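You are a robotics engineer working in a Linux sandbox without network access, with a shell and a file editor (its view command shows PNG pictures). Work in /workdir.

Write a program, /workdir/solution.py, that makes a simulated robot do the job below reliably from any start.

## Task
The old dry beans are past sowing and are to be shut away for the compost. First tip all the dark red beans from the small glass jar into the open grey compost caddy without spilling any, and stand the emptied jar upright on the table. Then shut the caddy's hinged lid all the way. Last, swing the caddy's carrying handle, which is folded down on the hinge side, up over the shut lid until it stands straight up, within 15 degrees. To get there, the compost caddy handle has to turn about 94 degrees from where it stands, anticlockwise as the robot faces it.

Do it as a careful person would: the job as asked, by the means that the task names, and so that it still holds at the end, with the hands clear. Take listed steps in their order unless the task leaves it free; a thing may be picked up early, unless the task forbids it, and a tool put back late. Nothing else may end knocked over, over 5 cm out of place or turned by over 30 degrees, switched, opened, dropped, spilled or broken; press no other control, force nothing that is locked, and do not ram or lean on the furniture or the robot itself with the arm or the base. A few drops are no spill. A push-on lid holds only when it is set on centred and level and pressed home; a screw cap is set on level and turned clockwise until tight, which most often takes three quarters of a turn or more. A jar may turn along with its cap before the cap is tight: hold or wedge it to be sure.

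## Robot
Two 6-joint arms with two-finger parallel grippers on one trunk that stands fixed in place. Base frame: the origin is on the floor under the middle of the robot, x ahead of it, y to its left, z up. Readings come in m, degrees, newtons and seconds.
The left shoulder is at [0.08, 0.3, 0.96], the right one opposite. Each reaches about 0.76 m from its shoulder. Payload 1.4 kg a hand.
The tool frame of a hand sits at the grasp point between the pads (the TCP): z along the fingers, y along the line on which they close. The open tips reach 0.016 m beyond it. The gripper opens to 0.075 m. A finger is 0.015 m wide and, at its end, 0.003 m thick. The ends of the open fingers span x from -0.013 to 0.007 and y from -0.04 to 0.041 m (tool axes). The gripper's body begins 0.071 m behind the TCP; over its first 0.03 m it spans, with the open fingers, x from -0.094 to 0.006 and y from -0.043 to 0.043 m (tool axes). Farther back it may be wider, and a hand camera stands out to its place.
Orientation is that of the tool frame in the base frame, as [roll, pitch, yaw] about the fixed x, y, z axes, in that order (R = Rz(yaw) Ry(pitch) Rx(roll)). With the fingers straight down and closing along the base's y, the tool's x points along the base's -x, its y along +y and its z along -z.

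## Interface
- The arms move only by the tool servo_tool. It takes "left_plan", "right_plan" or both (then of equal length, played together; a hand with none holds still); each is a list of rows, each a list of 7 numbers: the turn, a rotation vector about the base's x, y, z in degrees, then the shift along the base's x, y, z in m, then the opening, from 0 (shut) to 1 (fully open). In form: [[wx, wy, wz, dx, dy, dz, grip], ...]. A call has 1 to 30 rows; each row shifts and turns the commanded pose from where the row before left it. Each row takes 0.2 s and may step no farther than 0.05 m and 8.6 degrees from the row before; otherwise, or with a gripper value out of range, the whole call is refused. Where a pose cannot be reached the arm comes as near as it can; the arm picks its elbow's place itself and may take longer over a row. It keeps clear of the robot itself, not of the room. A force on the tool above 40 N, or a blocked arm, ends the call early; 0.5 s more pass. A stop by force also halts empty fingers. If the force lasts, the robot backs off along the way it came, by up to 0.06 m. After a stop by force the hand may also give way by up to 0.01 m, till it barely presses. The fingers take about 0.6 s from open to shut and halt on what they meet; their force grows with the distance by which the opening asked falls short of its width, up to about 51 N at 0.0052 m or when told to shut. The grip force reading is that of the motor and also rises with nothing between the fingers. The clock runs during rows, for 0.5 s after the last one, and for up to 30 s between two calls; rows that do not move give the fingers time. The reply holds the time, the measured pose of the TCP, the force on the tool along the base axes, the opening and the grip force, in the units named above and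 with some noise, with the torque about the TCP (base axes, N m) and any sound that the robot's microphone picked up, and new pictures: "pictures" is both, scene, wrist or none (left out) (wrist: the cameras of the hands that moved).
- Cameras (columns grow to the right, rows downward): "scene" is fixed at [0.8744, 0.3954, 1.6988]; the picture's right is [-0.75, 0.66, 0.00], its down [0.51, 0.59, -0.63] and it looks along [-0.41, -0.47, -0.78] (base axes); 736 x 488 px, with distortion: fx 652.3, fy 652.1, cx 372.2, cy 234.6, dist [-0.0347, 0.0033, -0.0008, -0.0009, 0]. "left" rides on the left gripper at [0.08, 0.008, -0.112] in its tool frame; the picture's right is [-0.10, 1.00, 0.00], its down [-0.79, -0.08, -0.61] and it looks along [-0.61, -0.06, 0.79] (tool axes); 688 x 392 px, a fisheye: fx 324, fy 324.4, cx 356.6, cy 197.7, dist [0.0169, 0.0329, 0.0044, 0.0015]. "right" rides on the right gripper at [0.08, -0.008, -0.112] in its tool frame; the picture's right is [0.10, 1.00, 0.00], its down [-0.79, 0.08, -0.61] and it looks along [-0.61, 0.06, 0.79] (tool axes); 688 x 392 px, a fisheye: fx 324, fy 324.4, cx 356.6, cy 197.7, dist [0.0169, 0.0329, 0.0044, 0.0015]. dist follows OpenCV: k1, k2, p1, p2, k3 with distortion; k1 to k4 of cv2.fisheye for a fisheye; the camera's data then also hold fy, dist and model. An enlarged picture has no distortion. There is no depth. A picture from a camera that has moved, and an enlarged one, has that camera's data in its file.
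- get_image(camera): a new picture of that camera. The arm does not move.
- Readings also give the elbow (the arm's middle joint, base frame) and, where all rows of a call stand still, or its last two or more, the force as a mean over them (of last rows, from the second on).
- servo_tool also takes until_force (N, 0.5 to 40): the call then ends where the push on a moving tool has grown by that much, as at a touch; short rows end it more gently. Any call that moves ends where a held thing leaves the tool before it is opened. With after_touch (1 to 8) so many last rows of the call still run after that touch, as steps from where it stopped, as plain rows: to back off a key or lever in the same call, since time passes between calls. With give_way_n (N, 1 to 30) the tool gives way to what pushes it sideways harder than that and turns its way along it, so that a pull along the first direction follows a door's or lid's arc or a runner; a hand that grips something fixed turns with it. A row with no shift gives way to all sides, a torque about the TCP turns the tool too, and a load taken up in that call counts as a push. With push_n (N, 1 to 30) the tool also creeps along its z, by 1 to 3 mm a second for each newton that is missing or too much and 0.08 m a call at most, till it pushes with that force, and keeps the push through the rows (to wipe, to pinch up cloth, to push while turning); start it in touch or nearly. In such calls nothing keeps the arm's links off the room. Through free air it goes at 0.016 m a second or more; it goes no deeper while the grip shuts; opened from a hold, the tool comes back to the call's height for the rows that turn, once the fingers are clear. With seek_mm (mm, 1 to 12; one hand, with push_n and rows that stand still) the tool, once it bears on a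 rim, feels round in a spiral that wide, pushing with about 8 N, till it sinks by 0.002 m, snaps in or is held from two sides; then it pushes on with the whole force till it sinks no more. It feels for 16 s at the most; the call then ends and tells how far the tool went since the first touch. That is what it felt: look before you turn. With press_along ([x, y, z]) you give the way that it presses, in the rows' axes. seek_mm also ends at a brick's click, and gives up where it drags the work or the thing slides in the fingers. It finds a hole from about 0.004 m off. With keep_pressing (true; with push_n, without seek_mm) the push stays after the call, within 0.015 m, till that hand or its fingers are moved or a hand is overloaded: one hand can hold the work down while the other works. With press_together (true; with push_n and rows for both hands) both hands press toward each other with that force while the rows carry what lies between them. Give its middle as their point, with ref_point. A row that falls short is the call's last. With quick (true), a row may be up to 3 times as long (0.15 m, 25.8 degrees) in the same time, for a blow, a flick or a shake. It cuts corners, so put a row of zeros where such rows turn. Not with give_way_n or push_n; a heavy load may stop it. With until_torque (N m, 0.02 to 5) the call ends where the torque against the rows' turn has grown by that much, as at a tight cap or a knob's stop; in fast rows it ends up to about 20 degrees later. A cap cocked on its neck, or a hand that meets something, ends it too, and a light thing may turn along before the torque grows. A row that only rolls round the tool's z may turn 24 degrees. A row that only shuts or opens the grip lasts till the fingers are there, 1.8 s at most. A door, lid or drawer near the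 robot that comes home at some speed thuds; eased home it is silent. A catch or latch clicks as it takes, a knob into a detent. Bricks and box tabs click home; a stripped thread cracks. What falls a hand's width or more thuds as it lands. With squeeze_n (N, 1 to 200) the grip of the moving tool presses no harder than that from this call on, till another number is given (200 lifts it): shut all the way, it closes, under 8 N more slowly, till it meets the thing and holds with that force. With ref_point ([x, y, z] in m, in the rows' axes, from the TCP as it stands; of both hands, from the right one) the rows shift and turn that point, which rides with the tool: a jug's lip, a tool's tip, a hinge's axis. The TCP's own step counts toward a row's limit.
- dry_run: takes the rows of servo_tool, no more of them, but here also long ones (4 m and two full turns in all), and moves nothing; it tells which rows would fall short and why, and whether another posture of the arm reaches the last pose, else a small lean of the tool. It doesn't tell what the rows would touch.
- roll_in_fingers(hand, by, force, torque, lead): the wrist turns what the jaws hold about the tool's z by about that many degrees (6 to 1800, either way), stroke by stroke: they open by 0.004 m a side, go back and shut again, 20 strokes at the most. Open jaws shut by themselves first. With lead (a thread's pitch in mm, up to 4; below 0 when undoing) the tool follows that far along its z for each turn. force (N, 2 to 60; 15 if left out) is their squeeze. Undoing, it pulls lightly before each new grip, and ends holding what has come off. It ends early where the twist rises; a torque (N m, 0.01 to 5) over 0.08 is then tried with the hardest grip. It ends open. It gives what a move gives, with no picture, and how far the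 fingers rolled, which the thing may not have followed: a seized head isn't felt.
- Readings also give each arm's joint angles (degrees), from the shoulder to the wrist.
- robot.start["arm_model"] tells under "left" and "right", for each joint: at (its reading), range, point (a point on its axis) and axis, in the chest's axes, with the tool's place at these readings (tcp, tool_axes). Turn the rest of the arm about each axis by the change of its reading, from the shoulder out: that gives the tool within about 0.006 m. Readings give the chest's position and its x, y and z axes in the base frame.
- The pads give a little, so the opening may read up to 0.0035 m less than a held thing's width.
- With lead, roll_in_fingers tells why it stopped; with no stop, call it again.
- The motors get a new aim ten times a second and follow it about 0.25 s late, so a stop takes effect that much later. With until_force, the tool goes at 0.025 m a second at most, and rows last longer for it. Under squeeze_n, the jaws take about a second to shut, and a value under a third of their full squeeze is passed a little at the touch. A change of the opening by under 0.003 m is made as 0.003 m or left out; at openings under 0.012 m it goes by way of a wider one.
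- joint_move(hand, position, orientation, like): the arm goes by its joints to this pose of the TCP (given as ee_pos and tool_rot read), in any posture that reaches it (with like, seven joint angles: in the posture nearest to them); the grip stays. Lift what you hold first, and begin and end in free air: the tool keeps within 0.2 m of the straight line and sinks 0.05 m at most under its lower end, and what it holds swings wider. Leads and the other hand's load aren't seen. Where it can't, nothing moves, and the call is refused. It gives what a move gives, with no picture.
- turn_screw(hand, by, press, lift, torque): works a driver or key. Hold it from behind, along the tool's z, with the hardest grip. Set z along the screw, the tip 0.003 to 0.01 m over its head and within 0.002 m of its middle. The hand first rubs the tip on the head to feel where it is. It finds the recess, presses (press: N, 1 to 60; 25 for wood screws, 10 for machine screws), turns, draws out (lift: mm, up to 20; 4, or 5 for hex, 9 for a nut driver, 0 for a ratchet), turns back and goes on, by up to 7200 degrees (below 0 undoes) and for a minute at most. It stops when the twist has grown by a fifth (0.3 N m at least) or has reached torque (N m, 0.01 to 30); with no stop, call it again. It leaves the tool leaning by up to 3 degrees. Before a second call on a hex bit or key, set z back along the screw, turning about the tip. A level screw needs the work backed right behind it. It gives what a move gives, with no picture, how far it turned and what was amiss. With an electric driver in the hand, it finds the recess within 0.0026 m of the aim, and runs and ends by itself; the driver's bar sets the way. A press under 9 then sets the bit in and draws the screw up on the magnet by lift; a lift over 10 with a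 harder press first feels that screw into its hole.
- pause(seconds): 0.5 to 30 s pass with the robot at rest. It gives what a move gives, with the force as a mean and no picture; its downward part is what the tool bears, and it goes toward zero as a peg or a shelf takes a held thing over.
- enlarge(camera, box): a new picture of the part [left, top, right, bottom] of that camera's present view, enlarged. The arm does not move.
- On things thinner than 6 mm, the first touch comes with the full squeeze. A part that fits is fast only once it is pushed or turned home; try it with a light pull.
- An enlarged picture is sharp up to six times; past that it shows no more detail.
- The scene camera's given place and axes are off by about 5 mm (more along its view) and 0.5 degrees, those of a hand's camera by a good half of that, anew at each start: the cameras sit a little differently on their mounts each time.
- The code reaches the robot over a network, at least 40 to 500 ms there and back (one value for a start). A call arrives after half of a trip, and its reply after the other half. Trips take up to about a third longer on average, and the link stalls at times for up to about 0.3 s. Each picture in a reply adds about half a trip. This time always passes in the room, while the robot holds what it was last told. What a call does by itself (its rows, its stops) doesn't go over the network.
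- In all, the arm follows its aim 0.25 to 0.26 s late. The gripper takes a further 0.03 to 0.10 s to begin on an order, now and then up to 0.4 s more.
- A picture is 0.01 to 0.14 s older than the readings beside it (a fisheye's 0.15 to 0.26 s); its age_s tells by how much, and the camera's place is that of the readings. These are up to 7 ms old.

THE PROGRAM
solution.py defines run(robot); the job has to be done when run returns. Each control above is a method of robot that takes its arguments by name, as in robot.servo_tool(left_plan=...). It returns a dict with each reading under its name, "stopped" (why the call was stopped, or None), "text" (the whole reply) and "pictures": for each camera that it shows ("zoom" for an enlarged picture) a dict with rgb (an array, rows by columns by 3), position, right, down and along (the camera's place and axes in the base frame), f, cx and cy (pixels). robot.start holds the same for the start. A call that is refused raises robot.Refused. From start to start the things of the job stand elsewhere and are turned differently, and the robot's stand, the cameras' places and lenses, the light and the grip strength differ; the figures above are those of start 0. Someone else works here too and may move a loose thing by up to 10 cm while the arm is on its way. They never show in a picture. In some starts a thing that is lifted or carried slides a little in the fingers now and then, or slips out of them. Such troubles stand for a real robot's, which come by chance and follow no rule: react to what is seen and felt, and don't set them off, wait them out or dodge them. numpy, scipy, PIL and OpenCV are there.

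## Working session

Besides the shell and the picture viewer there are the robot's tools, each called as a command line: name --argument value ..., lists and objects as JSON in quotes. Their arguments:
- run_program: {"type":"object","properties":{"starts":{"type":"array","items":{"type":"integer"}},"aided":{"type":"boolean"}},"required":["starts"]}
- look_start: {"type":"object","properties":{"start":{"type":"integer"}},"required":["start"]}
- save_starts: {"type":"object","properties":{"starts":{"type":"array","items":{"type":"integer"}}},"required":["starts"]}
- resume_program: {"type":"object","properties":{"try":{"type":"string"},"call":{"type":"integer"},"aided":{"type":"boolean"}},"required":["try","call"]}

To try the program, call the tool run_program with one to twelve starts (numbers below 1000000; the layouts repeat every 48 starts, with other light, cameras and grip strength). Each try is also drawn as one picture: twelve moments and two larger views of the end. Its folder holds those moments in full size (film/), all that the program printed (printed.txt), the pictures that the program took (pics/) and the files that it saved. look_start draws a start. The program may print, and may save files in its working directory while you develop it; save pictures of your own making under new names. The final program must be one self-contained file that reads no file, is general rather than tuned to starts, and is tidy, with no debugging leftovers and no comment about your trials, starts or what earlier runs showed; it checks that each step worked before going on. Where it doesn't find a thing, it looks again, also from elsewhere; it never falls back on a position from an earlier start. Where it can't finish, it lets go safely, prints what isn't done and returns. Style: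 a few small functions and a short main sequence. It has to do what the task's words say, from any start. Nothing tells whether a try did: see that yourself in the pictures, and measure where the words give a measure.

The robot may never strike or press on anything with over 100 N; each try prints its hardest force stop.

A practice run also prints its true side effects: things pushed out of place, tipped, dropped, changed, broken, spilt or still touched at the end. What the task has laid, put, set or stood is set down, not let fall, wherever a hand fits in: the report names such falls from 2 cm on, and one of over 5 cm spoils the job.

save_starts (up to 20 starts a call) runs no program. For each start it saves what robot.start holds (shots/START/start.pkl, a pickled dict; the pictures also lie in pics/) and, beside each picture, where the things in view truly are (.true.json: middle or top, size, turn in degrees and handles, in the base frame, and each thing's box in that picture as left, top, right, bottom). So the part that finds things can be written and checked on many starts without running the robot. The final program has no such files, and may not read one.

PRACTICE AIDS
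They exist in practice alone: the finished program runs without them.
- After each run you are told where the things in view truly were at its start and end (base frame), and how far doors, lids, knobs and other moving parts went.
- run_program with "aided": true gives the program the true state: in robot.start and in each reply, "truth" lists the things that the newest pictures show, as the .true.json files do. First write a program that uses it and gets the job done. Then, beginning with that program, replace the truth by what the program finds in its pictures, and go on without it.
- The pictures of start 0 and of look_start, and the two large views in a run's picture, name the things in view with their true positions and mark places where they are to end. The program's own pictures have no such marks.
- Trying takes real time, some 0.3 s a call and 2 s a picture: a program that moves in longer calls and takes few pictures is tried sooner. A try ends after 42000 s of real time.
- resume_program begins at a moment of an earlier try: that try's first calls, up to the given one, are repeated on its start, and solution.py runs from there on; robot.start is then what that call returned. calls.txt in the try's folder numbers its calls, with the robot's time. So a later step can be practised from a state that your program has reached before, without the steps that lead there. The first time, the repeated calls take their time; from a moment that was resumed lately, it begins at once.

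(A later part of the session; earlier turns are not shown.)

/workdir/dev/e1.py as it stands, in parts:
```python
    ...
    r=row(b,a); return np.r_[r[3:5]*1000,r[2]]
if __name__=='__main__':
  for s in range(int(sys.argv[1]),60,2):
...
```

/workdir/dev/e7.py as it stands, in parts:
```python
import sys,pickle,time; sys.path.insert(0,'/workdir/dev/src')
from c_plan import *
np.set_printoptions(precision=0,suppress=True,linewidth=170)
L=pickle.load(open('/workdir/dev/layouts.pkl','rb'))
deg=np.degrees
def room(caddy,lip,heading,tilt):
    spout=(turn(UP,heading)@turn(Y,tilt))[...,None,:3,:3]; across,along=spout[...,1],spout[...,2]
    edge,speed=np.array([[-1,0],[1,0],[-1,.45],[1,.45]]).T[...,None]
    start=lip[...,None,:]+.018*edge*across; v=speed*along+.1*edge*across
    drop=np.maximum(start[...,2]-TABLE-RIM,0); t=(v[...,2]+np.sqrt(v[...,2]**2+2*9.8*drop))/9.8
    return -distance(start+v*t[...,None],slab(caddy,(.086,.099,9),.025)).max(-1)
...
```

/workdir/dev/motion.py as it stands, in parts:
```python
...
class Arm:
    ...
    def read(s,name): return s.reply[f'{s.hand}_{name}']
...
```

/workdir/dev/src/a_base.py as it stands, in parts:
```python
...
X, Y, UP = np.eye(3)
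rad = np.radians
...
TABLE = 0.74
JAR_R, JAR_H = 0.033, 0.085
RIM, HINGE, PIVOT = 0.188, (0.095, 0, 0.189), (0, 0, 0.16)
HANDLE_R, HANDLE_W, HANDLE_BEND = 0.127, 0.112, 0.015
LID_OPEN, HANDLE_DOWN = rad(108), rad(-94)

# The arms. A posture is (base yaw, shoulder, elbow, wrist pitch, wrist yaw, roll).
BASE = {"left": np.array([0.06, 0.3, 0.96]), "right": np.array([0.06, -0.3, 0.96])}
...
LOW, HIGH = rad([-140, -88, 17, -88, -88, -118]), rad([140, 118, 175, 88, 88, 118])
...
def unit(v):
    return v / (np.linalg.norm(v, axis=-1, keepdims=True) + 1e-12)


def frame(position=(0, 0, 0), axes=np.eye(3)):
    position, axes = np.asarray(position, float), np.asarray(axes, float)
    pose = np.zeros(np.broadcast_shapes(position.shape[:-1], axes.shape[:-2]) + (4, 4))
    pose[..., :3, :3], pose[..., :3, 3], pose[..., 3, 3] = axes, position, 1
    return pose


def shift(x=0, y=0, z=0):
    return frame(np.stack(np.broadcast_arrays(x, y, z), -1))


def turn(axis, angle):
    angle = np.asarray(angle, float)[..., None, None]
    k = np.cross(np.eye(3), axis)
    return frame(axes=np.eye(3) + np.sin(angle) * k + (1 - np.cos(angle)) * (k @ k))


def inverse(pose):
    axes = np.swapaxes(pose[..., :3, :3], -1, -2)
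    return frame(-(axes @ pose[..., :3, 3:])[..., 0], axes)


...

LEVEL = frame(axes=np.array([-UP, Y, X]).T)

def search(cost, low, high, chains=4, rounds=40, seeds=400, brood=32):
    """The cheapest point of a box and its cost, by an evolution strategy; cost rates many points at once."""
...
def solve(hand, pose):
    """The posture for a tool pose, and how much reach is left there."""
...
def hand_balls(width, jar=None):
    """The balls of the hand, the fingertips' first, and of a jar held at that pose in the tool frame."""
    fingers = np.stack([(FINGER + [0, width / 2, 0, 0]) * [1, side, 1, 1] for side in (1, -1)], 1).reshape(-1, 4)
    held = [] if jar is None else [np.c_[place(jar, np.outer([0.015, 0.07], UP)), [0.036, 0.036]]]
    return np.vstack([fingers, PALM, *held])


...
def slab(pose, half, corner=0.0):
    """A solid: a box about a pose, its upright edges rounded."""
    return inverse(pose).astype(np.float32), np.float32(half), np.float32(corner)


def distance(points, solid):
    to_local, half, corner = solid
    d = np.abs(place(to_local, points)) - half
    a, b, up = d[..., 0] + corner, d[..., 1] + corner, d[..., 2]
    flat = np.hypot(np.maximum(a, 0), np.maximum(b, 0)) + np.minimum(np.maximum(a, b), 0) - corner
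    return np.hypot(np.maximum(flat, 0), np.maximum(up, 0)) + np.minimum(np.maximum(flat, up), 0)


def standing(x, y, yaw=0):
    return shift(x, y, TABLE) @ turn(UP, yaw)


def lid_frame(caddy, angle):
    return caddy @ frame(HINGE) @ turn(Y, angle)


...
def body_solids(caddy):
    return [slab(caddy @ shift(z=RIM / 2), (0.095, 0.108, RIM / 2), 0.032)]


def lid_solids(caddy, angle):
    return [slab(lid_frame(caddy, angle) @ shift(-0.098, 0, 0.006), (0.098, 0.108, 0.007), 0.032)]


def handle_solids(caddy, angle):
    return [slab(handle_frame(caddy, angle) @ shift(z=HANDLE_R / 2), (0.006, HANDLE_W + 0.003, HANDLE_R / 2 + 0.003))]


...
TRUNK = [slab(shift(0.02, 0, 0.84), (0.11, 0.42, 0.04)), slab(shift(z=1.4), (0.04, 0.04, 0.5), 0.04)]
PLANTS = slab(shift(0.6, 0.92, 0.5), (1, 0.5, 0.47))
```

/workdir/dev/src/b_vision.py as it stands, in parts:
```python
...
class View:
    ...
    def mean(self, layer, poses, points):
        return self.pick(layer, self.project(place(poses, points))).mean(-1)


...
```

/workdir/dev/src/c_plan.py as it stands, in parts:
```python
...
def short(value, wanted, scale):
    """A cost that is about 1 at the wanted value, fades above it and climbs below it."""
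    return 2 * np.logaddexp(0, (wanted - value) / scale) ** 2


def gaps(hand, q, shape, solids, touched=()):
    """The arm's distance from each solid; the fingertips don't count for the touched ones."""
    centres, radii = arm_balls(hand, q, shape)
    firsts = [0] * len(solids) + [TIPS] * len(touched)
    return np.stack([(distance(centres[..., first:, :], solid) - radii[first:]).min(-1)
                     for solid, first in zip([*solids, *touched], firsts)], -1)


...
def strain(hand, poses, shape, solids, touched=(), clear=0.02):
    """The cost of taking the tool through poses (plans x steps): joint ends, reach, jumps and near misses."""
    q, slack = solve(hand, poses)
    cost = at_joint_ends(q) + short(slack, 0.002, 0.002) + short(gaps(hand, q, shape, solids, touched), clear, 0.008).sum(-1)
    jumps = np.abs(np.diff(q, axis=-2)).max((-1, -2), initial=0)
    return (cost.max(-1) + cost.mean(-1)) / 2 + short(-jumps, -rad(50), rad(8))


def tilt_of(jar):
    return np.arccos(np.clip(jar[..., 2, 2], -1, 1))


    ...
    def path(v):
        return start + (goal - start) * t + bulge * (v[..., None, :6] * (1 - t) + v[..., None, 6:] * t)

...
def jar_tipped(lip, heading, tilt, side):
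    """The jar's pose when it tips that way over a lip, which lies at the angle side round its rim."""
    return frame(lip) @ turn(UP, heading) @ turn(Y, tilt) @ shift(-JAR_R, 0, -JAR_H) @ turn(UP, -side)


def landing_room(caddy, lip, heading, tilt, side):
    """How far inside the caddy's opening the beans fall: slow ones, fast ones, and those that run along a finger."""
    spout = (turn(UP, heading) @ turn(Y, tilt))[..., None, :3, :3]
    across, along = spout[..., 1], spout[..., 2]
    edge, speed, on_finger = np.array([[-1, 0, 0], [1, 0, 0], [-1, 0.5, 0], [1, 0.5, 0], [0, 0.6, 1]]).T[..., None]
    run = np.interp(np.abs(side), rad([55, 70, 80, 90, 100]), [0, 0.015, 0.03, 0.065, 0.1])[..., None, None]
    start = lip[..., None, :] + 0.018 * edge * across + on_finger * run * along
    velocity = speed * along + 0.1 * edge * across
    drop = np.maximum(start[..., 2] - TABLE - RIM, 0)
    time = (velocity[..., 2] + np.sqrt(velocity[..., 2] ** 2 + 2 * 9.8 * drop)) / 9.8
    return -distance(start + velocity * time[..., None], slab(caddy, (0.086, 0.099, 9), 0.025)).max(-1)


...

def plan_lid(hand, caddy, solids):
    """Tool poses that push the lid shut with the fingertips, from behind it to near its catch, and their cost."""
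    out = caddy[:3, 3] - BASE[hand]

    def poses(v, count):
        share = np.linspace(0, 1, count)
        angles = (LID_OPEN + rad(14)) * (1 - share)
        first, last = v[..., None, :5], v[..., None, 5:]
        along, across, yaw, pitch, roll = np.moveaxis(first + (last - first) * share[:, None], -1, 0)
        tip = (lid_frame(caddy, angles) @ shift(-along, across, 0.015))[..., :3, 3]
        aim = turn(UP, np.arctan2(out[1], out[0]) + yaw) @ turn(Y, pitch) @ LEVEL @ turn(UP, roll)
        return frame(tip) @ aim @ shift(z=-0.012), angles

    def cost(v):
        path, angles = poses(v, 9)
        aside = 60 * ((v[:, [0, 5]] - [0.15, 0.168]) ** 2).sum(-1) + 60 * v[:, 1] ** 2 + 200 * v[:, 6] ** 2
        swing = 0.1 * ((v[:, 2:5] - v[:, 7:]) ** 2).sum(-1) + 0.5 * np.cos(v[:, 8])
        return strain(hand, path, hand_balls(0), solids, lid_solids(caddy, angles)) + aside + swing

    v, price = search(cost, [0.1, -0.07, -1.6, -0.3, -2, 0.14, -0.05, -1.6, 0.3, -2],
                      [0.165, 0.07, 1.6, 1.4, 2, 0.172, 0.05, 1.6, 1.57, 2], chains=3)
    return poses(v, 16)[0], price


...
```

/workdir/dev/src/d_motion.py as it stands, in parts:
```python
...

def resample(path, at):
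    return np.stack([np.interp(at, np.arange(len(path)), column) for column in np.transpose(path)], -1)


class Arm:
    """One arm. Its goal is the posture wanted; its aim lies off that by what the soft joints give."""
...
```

```bash
cd /workdir/dev; python - <<'E'
s=open('src/c_plan.py').read()
a=s.index('def landing_room'); b=s.index('def plan_lid')
s=s[:a]+'''def landing_room(caddy, lip, heading, tilt):
    """How far inside the caddy's opening the beans fall, slow and fast ones from both edges of the stream."""
    spout = (turn(UP, heading) @ turn(Y, tilt))[..., None, :3, :3]
    across, along = spout[..., 1], spout[..., 2]
    edge, speed = np.array([[-1, 0], [1, 0], [-1, 0.55], [1, 0.55]]).T[..., None]
    start, velocity = lip[..., None, :] + 0.018 * edge * across, speed * along + 0.1 * edge * across
    drop = np.maximum(start[..., 2] - TABLE - RIM, 0)
    time = (velocity[..., 2] + np.sqrt(velocity[..., 2] ** 2 + 2 * 9.8 * drop)) / 9.8
    return -distance(start + velocity * time[..., None], slab(caddy, (0.086, 0.099, 9), 0.025)).max(-1)


def plan_pour(hand, caddy, jar, solids, last_tilt):
    """Tool poses that tip the jar (a pose in the tool frame) over the caddy, and their cost.

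    The beans are to leave between the fingers, not over one. The steepest pose is the hardest to
    reach, so it is found first, and the way to it is worked out backward from there.
    """
    out = caddy[:3, 3] - BASE[hand]
    shape, tool = hand_balls(2 * JAR_R, jar), inverse(jar)
    stages = [last_tilt, rad(104), rad(82), rad(48)]

    def spout(knots, tilts):
        """A knot is the lip's place over the rim's middle (3), the hand's bearing and the side."""
        heading = np.arctan2(out[1], out[0]) + knots[..., 3] + knots[..., 4]
        return caddy[:3, 3] + RIM * UP + knots[..., :3], heading, tilts, knots[..., 4]

    def cost(knots, tilts):
        lip, heading, _, side = pour = spout(knots, tilts)
        spill = short(landing_room(caddy, lip, heading, tilts), 0.034, 0.008) * (tilts > rad(60))
        spill += (side / np.interp(tilts, rad([70, 100]), rad([110, 54]))) ** 6 + 2 * knots[..., 2]
        return strain(hand, jar_tipped(*pour) @ tool, shape, solids, clear=0.026) + spill.max(-1)

    def leg(knot, before, steep, shallow):
        swing = ((before - knot) ** 2) @ [5, 5, 2, 0.1, 0.1] / (steep - shallow)
        return cost(np.linspace(knot, before, 5, axis=1)[:, 1:], np.linspace(steep, shallow, 5)[1:]) + swing

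    plans, change = [], np.array([0.06, 0.06, 0.08, 1, 0.8])
    for sign in (1, -1):
        ends = np.sort(sign * np.array([[0.3, 0], [2, 1.4]]), axis=0)
        knot, price = search(lambda v: cost(v[:, None], np.array([last_tilt])),
                             [-0.07, -0.07, 0.03, *ends[0]], [0.07, 0.07, 0.2, *ends[1]], chains=6, rounds=50)
        knots = [knot]
        for steep, shallow in zip(stages, stages[1:]):
            knot, extra = search(lambda v: leg(knot, v, steep, shallow), knot - change, knot + change, chains=2, rounds=30)
            knots, price = [knot, *knots], max(price, extra)
        plans.append((price, knots))
    price, knots = min(plans, key=lambda plan: plan[0])
    at = np.linspace(0, 3, 16)
    return jar_tipped(*spout(resample(knots, at), np.interp(at, range(4), stages[::-1]))) @ tool, price


'''+s[b:]
s=s.replace("strain(hand, path, hand_balls(0), solids, lid_solids(caddy, angles))","strain(hand, path, hand_balls(0), solids, lid_solids(caddy, angles, 0.06))")
open('src/c_plan.py','w').write(s)
s=open('src/d_motion.py').read()
r='''def resample(path, at):
    return np.stack([np.interp(at, np.arange(len(path)), column) for column in np.transpose(path)], -1)


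'''
s=s.replace(r,''); open('src/d_motion.py','w').write(s)
s=open('src/a_base.py').read()
s=s.replace("LEVEL = frame(",r+"LEVEL = frame(")
s=s.replace('''def lid_solids(caddy, angle):
    return [slab(lid_frame(caddy, angle) @ shift(-0.098, 0, 0.006), (0.098, 0.108, 0.007), 0.032)]''','''def lid_solids(caddy, angle, thick=0.014):
    return [slab(lid_frame(caddy, angle) @ shift(-0.098, 0, 0.013 - thick / 2), (0.098, 0.108, thick / 2), 0.032)]''')
open('src/a_base.py','w').write(s)
E
cat > e5.py <<'E'
import sys,pickle,time; sys.path.insert(0,'/workdir/dev/src')
from c_plan import *
np.set_printoptions(precision=0,suppress=True,linewidth=170)
L=pickle.load(open('/workdir/dev/layouts.pkl','rb'))
deg=np.degrees
def report(s,hand='right',T=124):
    t=time.time(); c=standing(*L[s]['caddy']); R=TRUNK+[PLANTS]
    W=R+body_solids(c)+lid_solids(c,LID_OPEN)+handle_solids(c,HANDLE_DOWN)
    jar=inverse(shift(0,0,.06)@turn(Y,rad(24))@LEVEL); P,k=plan_pour(hand,c,jar,W,rad(T)); q,sl=solve(hand,P); J=P@jar; u=J[:,2,:3]
    down=unit(-u*[1,1,0]); lip=(J@shift(*(JAR_R*down[:,:2].T),JAR_H))[:,:3,3]; hd=np.arctan2(J[:,1,2],J[:,0,2]); room=landing_room(c,lip,hd,tilt_of(J))
    return '%2d %5.1f side%4.0f%4.0f%4.0f%4.0f z%4.0f%4.0f%4.0f%4.0f room%3.0f gap%3.0f sl%3.0f jm%3.0f swing%4.0f %.1fs'%(s,k,*deg(np.arctan2(-u[:,1],-u[:,0]))[::5],*(lip[::5,2]-TABLE-RIM)*1e3,room[3:].min()*1e3,gaps(hand,q,hand_balls(.066,jar),W).min()*1e3,sl.min()*1e3,deg(np.minimum(q-LOW,HIGH-q).min()),deg(np.abs(np.diff(q,axis=0)).sum(0).max()),time.time()-t)
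if __name__=='__main__':
  for s in range(int(sys.argv[1]),48,2): print(report(s),flush=True)
E
export OMP_NUM_THREADS=1 OPENBLAS_NUM_THREADS=1; python e5.py 0 > a.txt & python e5.py 1 > b.txt; wait; sort -n a.txt b.txt
```

```text
 0   1.6 side -68 -38 -32 -38 z  96  58 123 182 room 35 gap 33 sl  6 jm  3 swing  89 1.7s
 1  11.5 side -89 -53 -79 -78 z  97  50  79 100 room 35 gap 34 sl  5 jm  1 swing  86 1.7s
 2   1.8 side -72 -50 -46 -45 z 100  54  65 123 room 36 gap 31 sl  6 jm  2 swing  70 1.5s
 3  12.0 side-110 -64 -80 -77 z  92  81  81 102 room 23 gap 29 sl  4 jm  1 swing  94 1.5s
 4   1.5 side -76 -36 -31 -35 z  97  57 118 179 room 34 gap 34 sl  6 jm  3 swing  99 1.7s
 5   0.5 side  53  41  35  35 z  95  57  64 129 room 42 gap 42 sl  7 jm  4 swing  70 1.6s
 6   0.6 side  56  31  32  32 z  98  63 118 175 room 43 gap 38 sl  7 jm  3 swing  78 1.5s
 7   0.5 side -47 -35 -33 -32 z  98  63 106 173 room 45 gap 43 sl  8 jm  4 swing  69 1.3s
 8   1.5 side -74 -36 -30 -34 z  96  56 116 179 room 35 gap 35 sl  6 jm  3 swing  96 1.5s
 9   0.5 side  52  29  29  28 z 100  61 119 171 room 45 gap 39 sl  8 jm  3 swing  77 1.3s
10   0.5 side -51 -39 -33 -32 z  94  57  64 127 room 42 gap 41 sl  7 jm  4 swing  71 1.6s
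11  11.2 side -96 -52 -79 -78 z  95  50  78 100 room 30 gap 33 sl  5 jm  1 swing  93 1.5s
12   0.5 side -32 -25 -28 -28 z  99  64 106 167 room 45 gap 42 sl 10 jm 10 swing  77 1.6s
13  11.9 side-112 -67 -80 -77 z  91  77  81 103 room 22 gap 28 sl  3 jm  1 swing  93 1.4s
14   2.0 side -77 -53 -49 -48 z 100  53  67 112 room 36 gap 32 sl  5 jm  2 swing  72 1.6s
15   0.6 side -74 -51 -41 -40 z 100  58  67  79 room 43 gap 39 sl  6 jm  3 swing  59 1.5s
16   0.5 side  31  26  28  28 z  98  64 104 166 room 45 gap 43 sl  9 jm 12 swing  75 1.6s
17   0.5 side  22  23  30  30 z  98  59  71 132 room 44 gap 42 sl  9 jm  4 swing  64 1.5s
18   0.3 side -48 -35 -19 -11 z 100  56  50  63 room 48 gap 43 sl  7 jm  5 swing  60 1.6s
19   4.6 side -93 -70 -46 -37 z 206 170 122  78 room 30 gap 24 sl  4 jm  3 swing  64 1.5s
20   0.6 side  84  48  38  38 z  99  56  59  91 room 42 gap 37 sl  7 jm  3 swing  82 1.6s
21   0.4 side -76 -35 -31 -28 z 103  59  61 111 room 43 gap 39 sl 10 jm  5 swing 104 1.5s
22   0.6 side -51 -41 -34 -33 z  94  56  63 117 room 40 gap 39 sl  7 jm  5 swing  72 1.6s
23   0.5 side  32  29  28  29 z  97  63 102 167 room 45 gap 42 sl  9 jm 16 swing  73 1.5s
24   0.3 side -42 -33 -16  -3 z 101  54  45  56 room 47 gap 41 sl  7 jm  5 swing  59 1.6s
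25   0.3 side -41 -35 -20  -5 z 101  54  44  58 room 47 gap 40 sl  7 jm  5 swing  63 1.5s
26  14.0 side  82  50  82  75 z  99  49  77  99 room 37 gap 30 sl  5 jm  1 swing 117 1.6s
27  11.0 side  99  53  79  78 z  95  51  80 100 room 27 gap 34 sl  5 jm  1 swing  95 1.5s
28   0.3 side -57 -30 -25 -21 z 102  57  55  98 room 46 gap 40 sl  9 jm  4 swing  97 1.6s
29   0.4 side  70  49  39  37 z  99  59  63  80 room 45 gap 42 sl  7 jm  3 swing  59 1.5s
30   3.1 side  82  68  56  41 z 197 157 163 122 room 31 gap 25 sl  3 jm  2 swing  67 1.6s
31   0.4 side -20 -22 -29 -29 z  97  58  69 116 room 44 gap 39 sl  8 jm  5 swing  71 1.5s
32  13.1 side  83  54  81  76 z  94  47  79  99 room 30 gap 33 sl  4 jm  1 swing  87 1.5s
33   0.7 side -58 -31 -31 -33 z  98  62 120 176 room 43 gap 38 sl  7 jm  3 swing  80 1.5s
34   0.4 side -28 -23 -24 -25 z  98  65 119 177 room 45 gap 42 sl 11 jm 11 swing  79 1.5s
35   0.5 side  48  38  32  32 z  95  57  68 135 room 44 gap 41 sl  8 jm  4 swing  66 1.5s
36   0.5 side  79  45  35  34 z 100  58  60  96 room 43 gap 38 sl  7 jm  4 swing  82 1.6s
37   0.7 side  57  20  14  14 z  97  59 107 170 room 42 gap 37 sl  8 jm  4 swing  93 1.6s
38   0.4 side  69  33  30  26 z 102  58  55 106 room 45 gap 39 sl 10 jm  4 swing 100 1.5s
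39   4.9 side -97 -62 -59 -52 z  94  48  78  77 room 28 gap 28 sl  3 jm  1 swing  76 1.6s
40   0.4 side  22  27  25  27 z  99  65 124 183 room 44 gap 45 sl 87 jm 11 swing  81 1.5s
41   0.4 side  61  30  10   3 z 102  56  47  65 room 47 gap 41 sl  8 jm  4 swing  89 1.5s
42   0.5 side  62  18   3   0 z 110  57  52  56 room 46 gap 38 sl  7 jm  4 swing  99 1.4s
43  13.1 side  89  50  82  76 z  95  50  83 100 room 31 gap 35 sl  5 jm  1 swing  99 1.5s
44  14.3 side  86  55  83  74 z 100  56  81 106 room 23 gap 33 sl  5 jm  1 swing 165 1.6s
45  11.2 side -89 -44 -33 -31 z 133  53  58  76 room 26 gap 13 sl  2 jm  4 swing  84 1.5s
46   0.5 side  52  26  26  25 z  98  64 121 175 room 44 gap 39 sl  8 jm  4 swing  81 1.5s
47   4.0 side  89  65  37  37 z 230 151  87  79 room 31 gap 25 sl  4 jm  3 swing  65 1.5s
```

```bash
cd /workdir/dev; cat > e8.py <<'E'
import sys,pickle,time; sys.path.insert(0,'/workdir/dev/src')
import c_plan
from c_plan import *
np.set_printoptions(precision=0,suppress=True,linewidth=170)
L=pickle.load(open('/workdir/dev/layouts.pkl','rb')); deg=np.degrees
S=c_plan.search
for s in map(int,sys.argv[1:]):
    c=standing(*L[s]['caddy']); W=body_solids(c)+lid_solids(c,LID_OPEN)+handle_solids(c,HANDLE_DOWN)+TRUNK+[PLANTS]
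    jar=inverse(shift(0,0,.06)@turn(Y,rad(24))@LEVEL); out=c[:3,3]-BASE['right']; n=[0]
    def spy(*a,**k):
        v,p=S(*a,**k); T=rad([124,104,82,48][n[0]%4]); n[0]+=1; lip=c[:3,3]+RIM*UP+v[:3]; hd=np.arctan2(out[1],out[0])+v[3]+v[4]
        q,sl=solve('right',jar_tipped(lip,hd,T,v[4])@inverse(jar))
        print(s,'%3.0f %6.1f'%(deg(T),p),v[:3]*1e3,deg(v[3:]),'q',deg(q),'sl%3.0f'%(sl*1e3),gaps('right',q,hand_balls(.066,jar),W)[:3]*1e3,'room%3.0f'%(landing_room(c,lip,hd,T)*1e3)); return v,p
    c_plan.search=spy; plan_pour('right',c,jar,W,rad(124)); print()
E
python e8.py 0 1 3 26 44 45
```

```text
0 124    0.2 [ 1. -9. 65.] [94. 15.] q [  55.   58.   35.   54.  -53. -114.] sl  9 [45. 65. 68.] room 51
0 104    0.2 [  7. -10.  52.] [93. 21.] q [  49.   53.   38.   55.  -29. -113.] sl 11 [51. 49. 74.] room 50
0  82    0.5 [11. -1. 52.] [91. 35.] q [  40.   54.   32.   57.    4. -115.] sl  7 [39. 34. 62.] room 43
0  48    9.3 [ -7.  49. 105.] [68. 80.] q [ 35.  59.  28.  38.  47. -79.] sl  4 [47. 17. 82.] room  5
0 124    1.6 [-34.  29. 182.] [-57. -38.] q [ 30.  51.  31.  46.  53. 115.] sl  6 [143.  33. 169.] room 35
0 104    1.4 [-29.  39. 123.] [-80. -32.] q [ 37.  48.  35.  53.  24. 115.] sl  9 [117.  52. 142.] room 36
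0  82    0.5 [-17.  26.  58.] [-86. -38.] q [ 43.  48.  42.  50.  -5. 114.] sl 16 [45. 55. 83.] room 46
0  48    0.4 [-29.  48.  96.] [-58. -68.] q [ 54.  53.  35.  43. -37.  82.] sl  9 [ 43. 108. 113.] room 35

1 124    4.1 [-16. -41.  79.] [36. 51.] q [  49.   69.   27.   20.  -55. -117.] sl  3 [31. 29. 53.] room 32
1 104    2.4 [ 8. -4. 63.] [65. 50.] q [  42.   64.   29.   26.  -15. -114.] sl  4 [40. 30. 61.] room 36
1  82   13.8 [-33.   0.  34.] [24. 63.] q [ 47.  65.  31.  28. -31. -75.] sl  6 [21. 12. 47.] room 22
1  48   34.0 [-26. -13.  89.] [-13. 108.] q [ 44.  51.  65. -22. -30. -43.] sl 51 [31.  6. 55.] room  4
1 124   10.0 [ -3.   2. 100.] [-97. -78.] q [ 49.  76.  30. -26. -69. 116.] sl  5 [34. 75. 56.] room 37
1 104   11.5 [ 3. 22. 80.] [-81. -79.] q [ 48.  72.  30.  -5. -55. 112.] sl  5 [35. 86. 57.] room 42
1  82    5.3 [-38.   5.  49.] [-63. -52.] q [ 39.  60.  30.  37.  -2. 100.] sl  5 [36. 39. 70.] room 34
1  48    0.8 [-24.  45.  96.] [-16. -90.] q [43. 63. 32. 12. -3. 51.] sl  6 [43. 94. 96.] room 32

3 124    2.0 [-19. -16.  79.] [44. 47.] q [  47.   67.   29.   24.  -54. -116.] sl  4 [33. 34. 58.] room 36
3 104    1.9 [  1. -20.  97.] [61. 47.] q [  40.   59.   29.   35.  -23. -110.] sl  5 [ 76.  28. 101.] room 37
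3  82    4.1 [ 35. -38. 175.] [23. 79.] q [ 34.  57.  26.  21. -11. -85.] sl  3 [154.  27. 180.] room 33
3  48   12.1 [  5. -53. 207.] [ 5. 90.] q [ 32.  51.  27.  28. -11. -47.] sl  3 [148.  19. 175.] room  6
3 124    9.2 [ -3.  17. 102.] [-100.  -77.] q [ 48.  75.  30. -26. -73. 116.] sl  5 [37. 39. 60.] room 39
3 104   12.0 [ 3. 27. 82.] [-86. -80.] q [ 46.  71.  31.  -6. -63. 112.] sl  6 [36. 35. 60.] room 44
3  82    6.8 [-32.  40.  84.] [-73. -64.] q [ 44.  60.  29.  32. -30. 110.] sl  5 [71. 40. 99.] room 22
3  48    4.2 [-8. 42. 92.] [ -42. -109.] q [ 45.  70.  30.  -6. -42.  47.] sl  5 [34. 29. 79.] room 37

26 124    8.3 [ 1. -2. 99.] [110.  75.] q [  22.   75.   30.  -26.   80. -116.] sl  5 [34. 78. 57.] room 38
26 104   14.0 [20.  1. 79.] [89. 83.] q [  23.   73.   30.  -10.   69. -108.] sl  5 [32. 86. 54.] room 42
26  82    6.0 [ 10. -45.  49.] [53. 49.] q [ 35.  59.  30.  41.  -9. -92.] sl  5 [36. 40. 72.] room 35
26  48    0.6 [ 38. -26.  99.] [29. 84.] q [ 29.  60.  31.  19.  15. -57.] sl  6 [ 44.  94. 103.] room 36
26 124    1.0 [-30.   2.  80.] [-48. -44.] q [ 23.  65.  31.  27.  54. 115.] sl  6 [37. 40. 59.] room 41
26 104    0.8 [-6. 14. 64.] [-70. -43.] q [ 30.  60.  32.  33.  20. 114.] sl  7 [47. 37. 69.] room 43
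26  82    7.1 [ 18. -25.  39.] [-88. -55.] q [ 37.  64.  27.  39. -25. 116.] sl  3 [26. 19. 49.] room 27
26  48   48.5 [ 46. -30. 107.] [ -46. -101.] q [ 38.  64.  31.   5. -34.  53.] sl  6 [49.  3. 81.] room -9

44 124    7.1 [ 13.   4. 106.] [115.  74.] q [  18.   72.   34.  -29.   84. -115.] sl  8 [42. 92. 67.] room 46
44 104   14.2 [17.  5. 80.] [99. 83.] q [  19.   73.   30.  -11.   81. -108.] sl  5 [32. 94. 54.] room 43
44  82    7.0 [ 46. -25.  58.] [42. 57.] q [ 33.  59.  33.  32. -13. -88.] sl  7 [48. 38. 78.] room 22
44  48    0.7 [ -6. -33. 101.] [62. 85.] q [ 20.  53.  42.  26.  50. -77.] sl 16 [43. 80. 88.] room  2
44 124    0.3 [-17.   7.  78.] [-64. -35.] q [ 20.  62.  33.  36.  53. 115.] sl  7 [42. 51. 64.] room 48
44 104    0.3 [-7. 13. 58.] [-79. -35.] q [ 26.  57.  36.  42.  24. 114.] sl  9 [49. 42. 72.] room 46
44  82    2.7 [ -7.  41. 136.] [-58. -61.] q [36. 54. 28. 38. -8. 99.] sl  4 [123.  28. 148.] room 32
44  48    9.3 [-28.  44. 196.] [-23. -85.] q [40. 49. 30. 31. -8. 55.] sl  5 [138.  18. 166.] room 13

45 124    4.9 [  8. -50. 197.] [30. 53.] q [  41.   55.   27.   32.  -56. -116.] sl  3 [146.  27. 172.] room 30
45 104    3.7 [ 33. -41. 142.] [66. 44.] q [  33.   52.   29.   44.  -20. -113.] sl  4 [124.  46. 149.] room 29
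45  82    1.3 [ 22. -27.  62.] [81. 47.] q [  26.   52.   39.   43.   13. -114.] sl 12 [49. 49. 86.] room 43
45  48    0.5 [ 44. -37.  95.] [49. 82.] q [ 18.  57.  36.  25.  37. -70.] sl 10 [ 42.  93. 102.] room 32
45 124    0.3 [-10.   4.  76.] [-70. -31.] q [ 17.  61.  34.  40.  53. 114.] sl  8 [43. 59. 66.] room 49
45 104    0.3 [-5. 11. 58.] [-79. -33.] q [ 23.  56.  35.  45.  27. 111.] sl  9 [51. 43. 75.] room 49
45  82    0.7 [ 9.  5. 54.] [-83. -44.] q [ 31.  58.  29.  49.  -8. 111.] sl  5 [41. 30. 63.] room 42
45  48   11.4 [ 47.  -2. 134.] [-47. -90.] q [ 35.  60.  26.  23. -32.  61.] sl  3 [ 75.  14. 106.] room  5
```

```bash
cd /workdir/dev; cat > e9.py <<'E'
import sys,pickle,time; sys.path.insert(0,'/workdir/dev/src')
from c_plan import *
np.set_printoptions(precision=0,suppress=True,linewidth=170)
L=pickle.load(open('/workdir/dev/layouts.pkl','rb')); deg=np.degrees
for s in map(int,sys.argv[1:]):
  c=standing(*L[s]['caddy']); W=body_solids(c)+lid_solids(c,LID_OPEN)+handle_solids(c,HANDLE_DOWN)+TRUNK+[PLANTS]
  jar=inverse(shift(0,0,.06)@turn(Y,rad(24))@LEVEL); out=c[:3,3]-BASE['right']; sh=hand_balls(.066,jar)
  for sign in (1,-1):
    o='%2d %+d'%(s,sign)
    for T in rad([70,86,98,110,122]):
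        def parts(v):
            lip=c[:3,3]+RIM*UP+v[:,:3]; hd=np.arctan2(out[1],out[0])+v[:,3]+v[:,4]
            return jar_tipped(lip,hd,T,v[:,4])@inverse(jar),landing_room(c,lip,hd,T)
        def cost(v):
            P,r=parts(v); return strain('right',P[:,None],sh,W,clear=.026)+short(r,np.interp(T,rad([70,100]),[.01,.034]),.008)+(v[:,4]/np.interp(T,rad([80,105]),rad([110,54])))**6+2*v[:,2]
        e=np.sort(sign*np.array([[-.3,0],[2,1.7]]),axis=0)
        v,k=search(cost,[-.08,-.08,.03,*e[0]],[.08,.08,.25,*e[1]],chains=8,rounds=50)
        o+=' |%5.1f b%4.0f s%4.0f z%3.0f'%(k,*deg(v[3:]),v[2]*1e3)
    print(o,flush=True)
E
export OMP_NUM_THREADS=1 OPENBLAS_NUM_THREADS=1; python e9.py 0 1 3 11 13 19 26 > a.txt & python e9.py 27 30 32 39 43 44 45 47 > b.txt; wait; cat a.txt b.txt
```

```text
 0 +1 |  0.4 b  49 s  62 z165 |  0.2 b  91 s  32 z 53 |  0.1 b  93 s  23 z 47 |  0.1 b  98 s  17 z 46 |  0.2 b  95 s  15 z 63
 0 -1 |  0.2 b -77 s -50 z 70 |  0.1 b -86 s -33 z 56 |  0.2 b -87 s -28 z 79 |  0.7 b -79 s -30 z128 |  1.4 b -62 s -36 z174
 1 +1 |  4.6 b  -9 s  97 z238 |  2.8 b  25 s  82 z180 |  1.9 b  77 s  45 z 43 |  1.0 b  60 s  48 z 68 |  2.8 b  37 s  52 z 80
 1 -1 |  0.2 b -45 s -65 z 75 |  0.2 b -57 s -57 z 54 |  0.4 b -67 s -51 z 61 |  2.1 b -51 s -55 z126 | 10.3 b -94 s -78 z 99
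 3 +1 |  1.2 b  26 s  89 z219 |  0.9 b  37 s  78 z190 |  1.8 b  54 s  65 z172 |  1.3 b  68 s  41 z 85 |  1.4 b  46 s  47 z 79
 3 -1 |  0.4 b -65 s -76 z 74 |  0.5 b -80 s -71 z 77 |  1.9 b -71 s -69 z134 |  6.1 b -46 s -62 z180 |  9.5 b -98 s -77 z101
11 +1 |  5.6 b  16 s  96 z211 |  3.2 b  20 s  85 z186 |  2.3 b  77 s  46 z 42 |  1.1 b  59 s  49 z 68 |  3.5 b  37 s  52 z 79
11 -1 |  0.2 b -44 s -66 z 75 |  0.2 b -57 s -58 z 54 |  0.4 b -67 s -53 z 62 |  2.5 b -50 s -57 z129 | 10.5 b -92 s -78 z 99
13 +1 |  1.2 b  24 s  90 z221 |  1.0 b  36 s  79 z191 |  1.9 b  52 s  66 z174 |  1.6 b  66 s  43 z 95 |  1.6 b  45 s  48 z 80
13 -1 |  0.4 b -66 s -79 z 74 |  0.6 b -80 s -72 z 75 |  2.2 b -74 s -71 z129 |  6.6 b -45 s -62 z182 |  9.6 b -98 s -77 z100
19 +1 |  0.5 b  17 s  72 z158 |  0.8 b  15 s  74 z180 |  2.2 b  23 s  68 z179 |  3.4 b  50 s  55 z171 |  9.1 b 111 s  75 z 98
19 -1 |  0.6 b -32 s -76 z187 |  0.5 b -41 s -67 z168 |  0.9 b -52 s -58 z158 |  1.1 b -64 s -42 z109 |  1.0 b -66 s -35 z 76
26 +1 |  0.2 b  47 s  60 z 75 |  0.1 b  69 s  52 z 54 |  0.3 b  72 s  45 z 66 |  1.9 b  55 s  52 z148 |  8.8 b 107 s  76 z 98
26 -1 |  1.4 b -14 s -91 z219 |  1.1 b -42 s -73 z166 |  0.6 b -80 s -40 z 43 |  0.5 b -68 s -40 z 64 |  0.8 b -51 s -43 z 78
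27 +1 |  0.2 b  42 s  68 z 75 |  0.2 b  62 s  59 z 54 |  0.4 b  67 s  54 z 64 |  3.3 b  48 s  61 z147 | 10.6 b  91 s  79 z100
27 -1 |  4.7 b -14 s -95 z208 |  3.3 b -15 s -86 z188 |  2.6 b -77 s -47 z 43 |  1.2 b -61 s -47 z 65 |  3.4 b -38 s -52 z 79
30 +1 |  0.5 b  24 s  73 z175 |  0.5 b  30 s  67 z168 |  1.0 b  38 s  62 z166 |  1.8 b  53 s  53 z167 |  2.5 b  53 s  44 z134
30 -1 |  0.4 b -16 s -71 z164 |  0.6 b -19 s -70 z174 |  1.5 b -31 s -65 z173 |  2.5 b -50 s -55 z172 |  6.4 b -30 s -54 z191
32 +1 |  0.2 b  36 s  60 z 67 |  0.2 b  49 s  56 z 54 |  0.3 b  70 s  49 z 57 |  0.7 b  62 s  44 z 72 |  9.4 b 103 s  77 z 99
32 -1 |  1.3 b  15 s -97 z250 |  1.6 b   3 s -86 z229 |  1.5 b -75 s -48 z 50 |  1.0 b -67 s -42 z 62 |  1.5 b -40 s -50 z 82
39 +1 |  0.2 b  45 s  67 z 75 |  0.2 b  60 s  58 z 54 |  0.3 b  69 s  50 z 58 |  0.9 b  62 s  47 z 66 |  3.7 b  41 s  51 z 75
39 -1 |  0.2 b -10 s -69 z 70 |  0.3 b -21 s -66 z 58 |  0.8 b -38 s -59 z 62 |  1.1 b -57 s -49 z 66 |  3.3 b -34 s -53 z 78
43 +1 |  0.2 b  45 s  62 z 75 |  0.2 b  72 s  54 z 55 |  0.4 b  70 s  50 z 85 |  2.7 b  52 s  55 z157 |  9.2 b 103 s  77 z 99
43 -1 |  1.5 b -18 s -87 z204 |  1.2 b -37 s -77 z173 |  0.7 b -80 s -41 z 44 |  0.5 b -67 s -42 z 64 |  1.0 b -49 s -45 z 79
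44 +1 |  0.2 b  60 s  56 z 71 |  0.1 b  78 s  44 z 54 |  0.3 b  78 s  38 z 73 |  1.1 b  64 s  43 z142 |  7.5 b 114 s  75 z102
44 -1 |  0.7 b -33 s -78 z193 |  0.6 b -59 s -63 z148 |  0.2 b -84 s -34 z 47 |  0.2 b -79 s -31 z 57 |  0.3 b -66 s -34 z 75
45 +1 |  0.2 b  51 s  53 z 76 |  0.1 b  81 s  42 z 59 |  0.6 b  77 s  39 z 99 |  1.7 b  66 s  41 z145 |  7.5 b 115 s  75 z106
45 -1 |  0.5 b -29 s -70 z179 |  0.4 b -68 s -56 z136 |  0.2 b -86 s -32 z 48 |  0.2 b -83 s -28 z 56 |  0.2 b -73 s -30 z 73
47 +1 |  0.6 b  42 s  74 z189 |  0.4 b  50 s  61 z147 |  0.5 b  62 s  46 z 99 |  0.3 b  79 s  31 z 61 |  0.4 b  64 s  36 z 77
47 -1 |  0.2 b -68 s -63 z 76 |  0.3 b -76 s -60 z100 |  1.5 b -71 s -48 z122 |  2.7 b -57 s -48 z158 |  5.8 b -25 s -57 z198
```

```bash
cd /workdir/dev; python - <<'E'
s=open('src/c_plan.py').read()
a=s.index('def landing_room'); b=s.index('def plan_lid')
s=s[:a]+'''def landing_room(caddy, lip, heading, tilt):
    """How far inside the caddy's opening the beans fall, slow and fast ones from both edges of the stream."""
    spout = (turn(UP, heading) @ turn(Y, tilt))[..., None, :3, :3]
    edge, fast = np.array([[-1, 0], [1, 0], [-1, 1], [1, 1]]).T[..., None]
    sideways, speed = edge * spout[..., 1], fast * np.interp(tilt, rad([70, 112]), [0.2, 0.55])[..., None, None]
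    start, velocity = lip[..., None, :] + 0.018 * sideways, speed * spout[..., 2] + 0.1 * sideways
    drop = np.maximum(start[..., 2] - TABLE - RIM, 0)
    time = (velocity[..., 2] + np.sqrt(velocity[..., 2] ** 2 + 2 * 9.8 * drop)) / 9.8
    return -distance(start + velocity * time[..., None], slab(caddy, (0.086, 0.099, 9), 0.025)).max(-1)


def plan_pour(hand, caddy, jar, solids, last_tilt):
    """Tool poses that tip the jar (a pose in the tool frame) over the caddy, and their cost.

    A knot is the lip's place over the rim's middle (3), the hand's bearing and the side of the jar that
    the beans leave by, which is to lie between the fingers. The steepest knot is the hardest to reach,
    so it is found first, and the way to it is worked out backward from there.
    """
    out = caddy[:3, 3] - BASE[hand]
    shape, tool = hand_balls(2 * JAR_R, jar), inverse(jar)
    tilts = np.r_[POUR_FROM, np.linspace(rad(85), last_tilt, 4)]

    def spout(knots, tilt):
        heading = np.arctan2(out[1], out[0]) + knots[..., 3] + knots[..., 4]
        return caddy[:3, 3] + RIM * UP + knots[..., :3], heading, tilt, knots[..., 4]

    def leg(a, b, tilt_a, tilt_b, count=4):
        knots, tilt = np.linspace(a, b, count, axis=-2), np.linspace(tilt_a, tilt_b, count)
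        lip, heading, _, side = pour = spout(knots, tilt)
        spill = short(landing_room(caddy, lip, heading, tilt), np.interp(tilt, rad([68, 90]), [-0.01, 0.034]), 0.008)
        spill += (side / np.interp(tilt, rad([80, 105]), rad([110, 56]))) ** 6 + 4 * knots[..., 2]
        swing = ((a - b) ** 2) @ [10, 10, 3, 0.3, 0.3]
        return strain(hand, jar_tipped(*pour) @ tool, shape, solids, clear=0.026) + spill.mean(-1) + swing

    def refine(knots, k, neighbours, reach):
        def cost(v):
            return sum(leg(v, knots[n], tilts[k], tilts[n]) for n in neighbours)

        box = reach * np.array([0.07, 0.07, 0.13, 1, 0.8])
        knots[k], _ = search(cost, knots[k] - box, knots[k] + box, chains=2, rounds=20, seeds=150)

    plans = []
    for sign in (1, -1):
        ends = np.sort(sign * np.array([[0.3, 0], [2, 1.4]]), axis=0)
        last, _ = search(lambda v: leg(v, v, last_tilt, last_tilt, 1),
                         [-0.07, -0.07, 0.03, *ends[0]], [0.07, 0.07, 0.2, *ends[1]], chains=6, rounds=50)
        knots = np.tile(last, (5, 1))
        for k in (3, 2, 1, 0):
            knots[k] = knots[k + 1]
            refine(knots, k, [k + 1], 1)
        for k in (1, 2, 3, 4, 2, 1, 0):
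            refine(knots, k, [n for n in (k - 1, k + 1) if 0 <= n < 5], 0.6)
        plans.append((max(leg(knots[k], knots[k + 1], tilts[k], tilts[k + 1]) for k in range(4)), knots))
    price, knots = min(plans, key=lambda plan: plan[0])
    at = np.linspace(0, 4, 17)
    return jar_tipped(*spout(resample(knots, at), np.interp(at, range(5), tilts))) @ tool, price


'''+s[b:]
open('src/c_plan.py','w').write(s)
s=open('src/a_base.py').read()
s=s.replace("LID_OPEN, HANDLE_DOWN = rad(108), rad(-94)\n","LID_OPEN, HANDLE_DOWN = rad(108), rad(-94)\nPOUR_FROM, POUR_TO = rad(66), rad(121)\n")
open('src/a_base.py','w').write(s)
s=open('e5.py').read()
s=s.replace("T=124","T=121").replace("side%4.0f%4.0f%4.0f%4.0f z%4.0f%4.0f%4.0f%4.0f","side%4.0f%4.0f%4.0f%4.0f%4.0f z%4.0f%4.0f%4.0f%4.0f%4.0f").replace("::5","::4").replace("room[3:]","room[4:]")
open('e5.py','w').write(s)
E
export OMP_NUM_THREADS=1 OPENBLAS_NUM_THREADS=1; python e5.py 0 > a.txt & python e5.py 1 > b.txt; wait; sort -n a.txt b.txt
```

```text
 0   0.4 side  45  30  25  18  17 z  79  54  48  45  62 room 45 gap 45 sl  9 jm  5 swing  72 3.5s
 1   3.6 side  72  50  45  47  52 z  78  38  43  64  82 room 20 gap 22 sl  3 jm  2 swing  90 3.4s
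 2   0.9 side -56 -50 -42 -40 -43 z  77  52  50  66 107 room 38 gap 35 sl  8 jm  3 swing  66 3.6s
 3   1.8 side  73  71  66  47  48 z 195 172 153 106  84 room 37 gap 32 sl  5 jm  2 swing  51 3.7s
 4   0.3 side  44  30  22  16  13 z  79  54  47  45  58 room 47 gap 44 sl  9 jm  5 swing  73 3.6s
 5   0.5 side  45  39  34  33  36 z  78  53  47  66 110 room 45 gap 40 sl 11 jm  4 swing  59 3.7s
 6   0.6 side -36 -31 -26 -15 -12 z  76  54  45  42  54 room 38 gap 35 sl  8 jm  3 swing  66 3.6s
 7   0.7 side -40 -35 -32 -29 -31 z  79  53  47  90 159 room 46 gap 40 sl  9 jm  4 swing  63 3.8s
 8   0.3 side  42  30  22  16  14 z  79  54  47  44  59 room 46 gap 44 sl  9 jm  5 swing  72 3.6s
 9   0.6 side -33 -30 -25 -13  -7 z  75  54  44  42  49 room 38 gap 34 sl  8 jm  3 swing  65 3.8s
10   0.5 side -43 -38 -34 -32 -33 z  78  53  46  67 110 room 45 gap 40 sl 10 jm  4 swing  56 3.6s
11   3.9 side  77  54  46  49  55 z  82  41  42  67  84 room 20 gap 21 sl  4 jm  2 swing  94 3.6s
12   0.5 side -30 -29 -29 -30 -29 z  78  53  47  67 125 room 45 gap 40 sl 14 jm  4 swing  53 3.7s
13   2.1 side  74  71  67  49  49 z 195 171 152 114  83 room 35 gap 30 sl  5 jm  2 swing  47 3.8s
14   1.0 side -59 -52 -45 -43 -48 z  78  52  52  65 102 room 39 gap 36 sl  8 jm  3 swing  69 3.6s
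15   0.5 side -56 -49 -42 -38 -41 z  79  53  50  62  80 room 46 gap 42 sl  8 jm  4 swing  66 3.7s
16   0.5 side  29  28  29  30  27 z  78  53  47  69 126 room 44 gap 40 sl 14 jm  5 swing  53 3.5s
17   0.5 side  28  28  28  31  31 z  78  53  47  70 115 room 44 gap 40 sl 19 jm  5 swing  50 3.4s
18   0.3 side -36 -31 -26 -18 -14 z  77  54  46  45  60 room 48 gap 44 sl 10 jm  6 swing  59 3.5s
19   1.5 side -69 -64 -58 -47 -36 z 191 155 154 132  84 room 38 gap 30 sl  5 jm  3 swing  50 3.6s
20   0.5 side  51  44  36  34  37 z  78  53  45  60  86 room 44 gap 39 sl 10 jm  4 swing  67 3.5s
21   0.5 side -37 -33 -31 -29 -28 z  78  53  45  59 100 room 44 gap 40 sl 13 jm  5 swing  63 3.5s
22   0.5 side -44 -38 -33 -32 -33 z  78  52  45  63 103 room 44 gap 39 sl  9 jm  5 swing  65 3.4s
23   0.6 side  32  30  29  30  28 z  78  52  47  68 138 room 44 gap 41 sl 11 jm  5 swing  57 3.6s
24   0.3 side -31 -29 -25 -16 -13 z  75  54  46  44  57 room 49 gap 43 sl 11 jm  8 swing  54 3.5s
25   0.3 side -33 -31 -28 -18 -15 z  75  53  46  45  58 room 49 gap 42 sl 10 jm 11 swing  51 3.6s
26   1.0 side -68 -67 -52 -41 -45 z 176 158 111  61  80 room 37 gap 36 sl  6 jm  3 swing  65 3.4s
27   8.0 side -82 -72 -48 -49 -53 z  73  52  44  63  81 room 19 gap 15 sl  4 jm  2 swing  73 3.6s
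28   0.3 side  26  27  28  20  18 z  76  53  47  46  60 room 47 gap 41 sl 14 jm  5 swing  44 3.4s
29   0.4 side -51 -45 -39 -35 -36 z  78  53  47  59  77 room 49 gap 43 sl  7 jm  3 swing  61 3.5s
30   2.4 side  70  67  61  55  50 z 163 161 164 174 154 room 32 gap 29 sl  5 jm  2 swing  61 3.5s
31   0.5 side -30 -29 -32 -31 -30 z  77  52  46  61 104 room 44 gap 39 sl 17 jm  5 swing  58 3.6s
32   1.5 side -58 -53 -47 -45 -51 z  73  53  54  65  84 room 27 gap 30 sl  5 jm  3 swing  51 3.3s
33   0.5 side  37  29  26  17  12 z  76  54  46  44  54 room 39 gap 37 sl  8 jm  3 swing  69 3.3s
34   0.6 side -24 -24 -27 -22 -23 z  67  53  48 109 157 room 47 gap 40 sl 18 jm 14 swing  70 3.2s
35   0.5 side  43  37  33  31  32 z  78  53  47  70 120 room 45 gap 41 sl 10 jm  4 swing  59 3.3s
36   0.5 side  48  40  34  30  33 z  78  53  44  55  86 room 45 gap 39 sl 10 jm  4 swing  66 3.5s
37   0.3 side -27 -19 -12  -5  -1 z  79  54  47  44  48 room 47 gap 44 sl  9 jm  4 swing  66 3.6s
38   0.4 side  32  31  29  28  26 z  78  53  44  55  94 room 45 gap 40 sl 12 jm  4 swing  60 3.6s
39   2.0 side  61  57  51  49  51 z  78  52  57  68  78 room 31 gap 33 sl  4 jm  2 swing  64 3.6s
40   0.5 side  28  28  29  31  30 z  78  53  48  71 121 room 45 gap 41 sl134 jm  4 swing  55 3.5s
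41   0.3 side  34  26  19  11   9 z  79  53  46  46  59 room 49 gap 43 sl  9 jm  5 swing  66 3.8s
42   0.3 side  26  16   9   5   0 z  79  54  46  45  49 room 52 gap 44 sl 10 jm  7 swing  65 3.6s
43   1.1 side -70 -50 -41 -41 -46 z  77  50  46  59  78 room 28 gap 30 sl  5 jm  3 swing  85 3.8s
44   0.7 side -60 -55 -36 -32 -34 z 166 136  62  58  77 room 41 gap 36 sl  7 jm  3 swing  64 3.8s
45   0.7 side -58 -44 -33 -29 -29 z 172  88  48  54  73 room 43 gap 38 sl  7 jm  4 swing  72 3.8s
46   0.5 side -32 -29 -23 -10  -4 z  75  53  47  43  48 room 39 gap 37 sl  8 jm  4 swing  66 3.7s
47   0.7 side  63  53  44  36  35 z 178 128  91  71  74 room 43 gap 36 sl  7 jm  4 swing  59 3.6s
```

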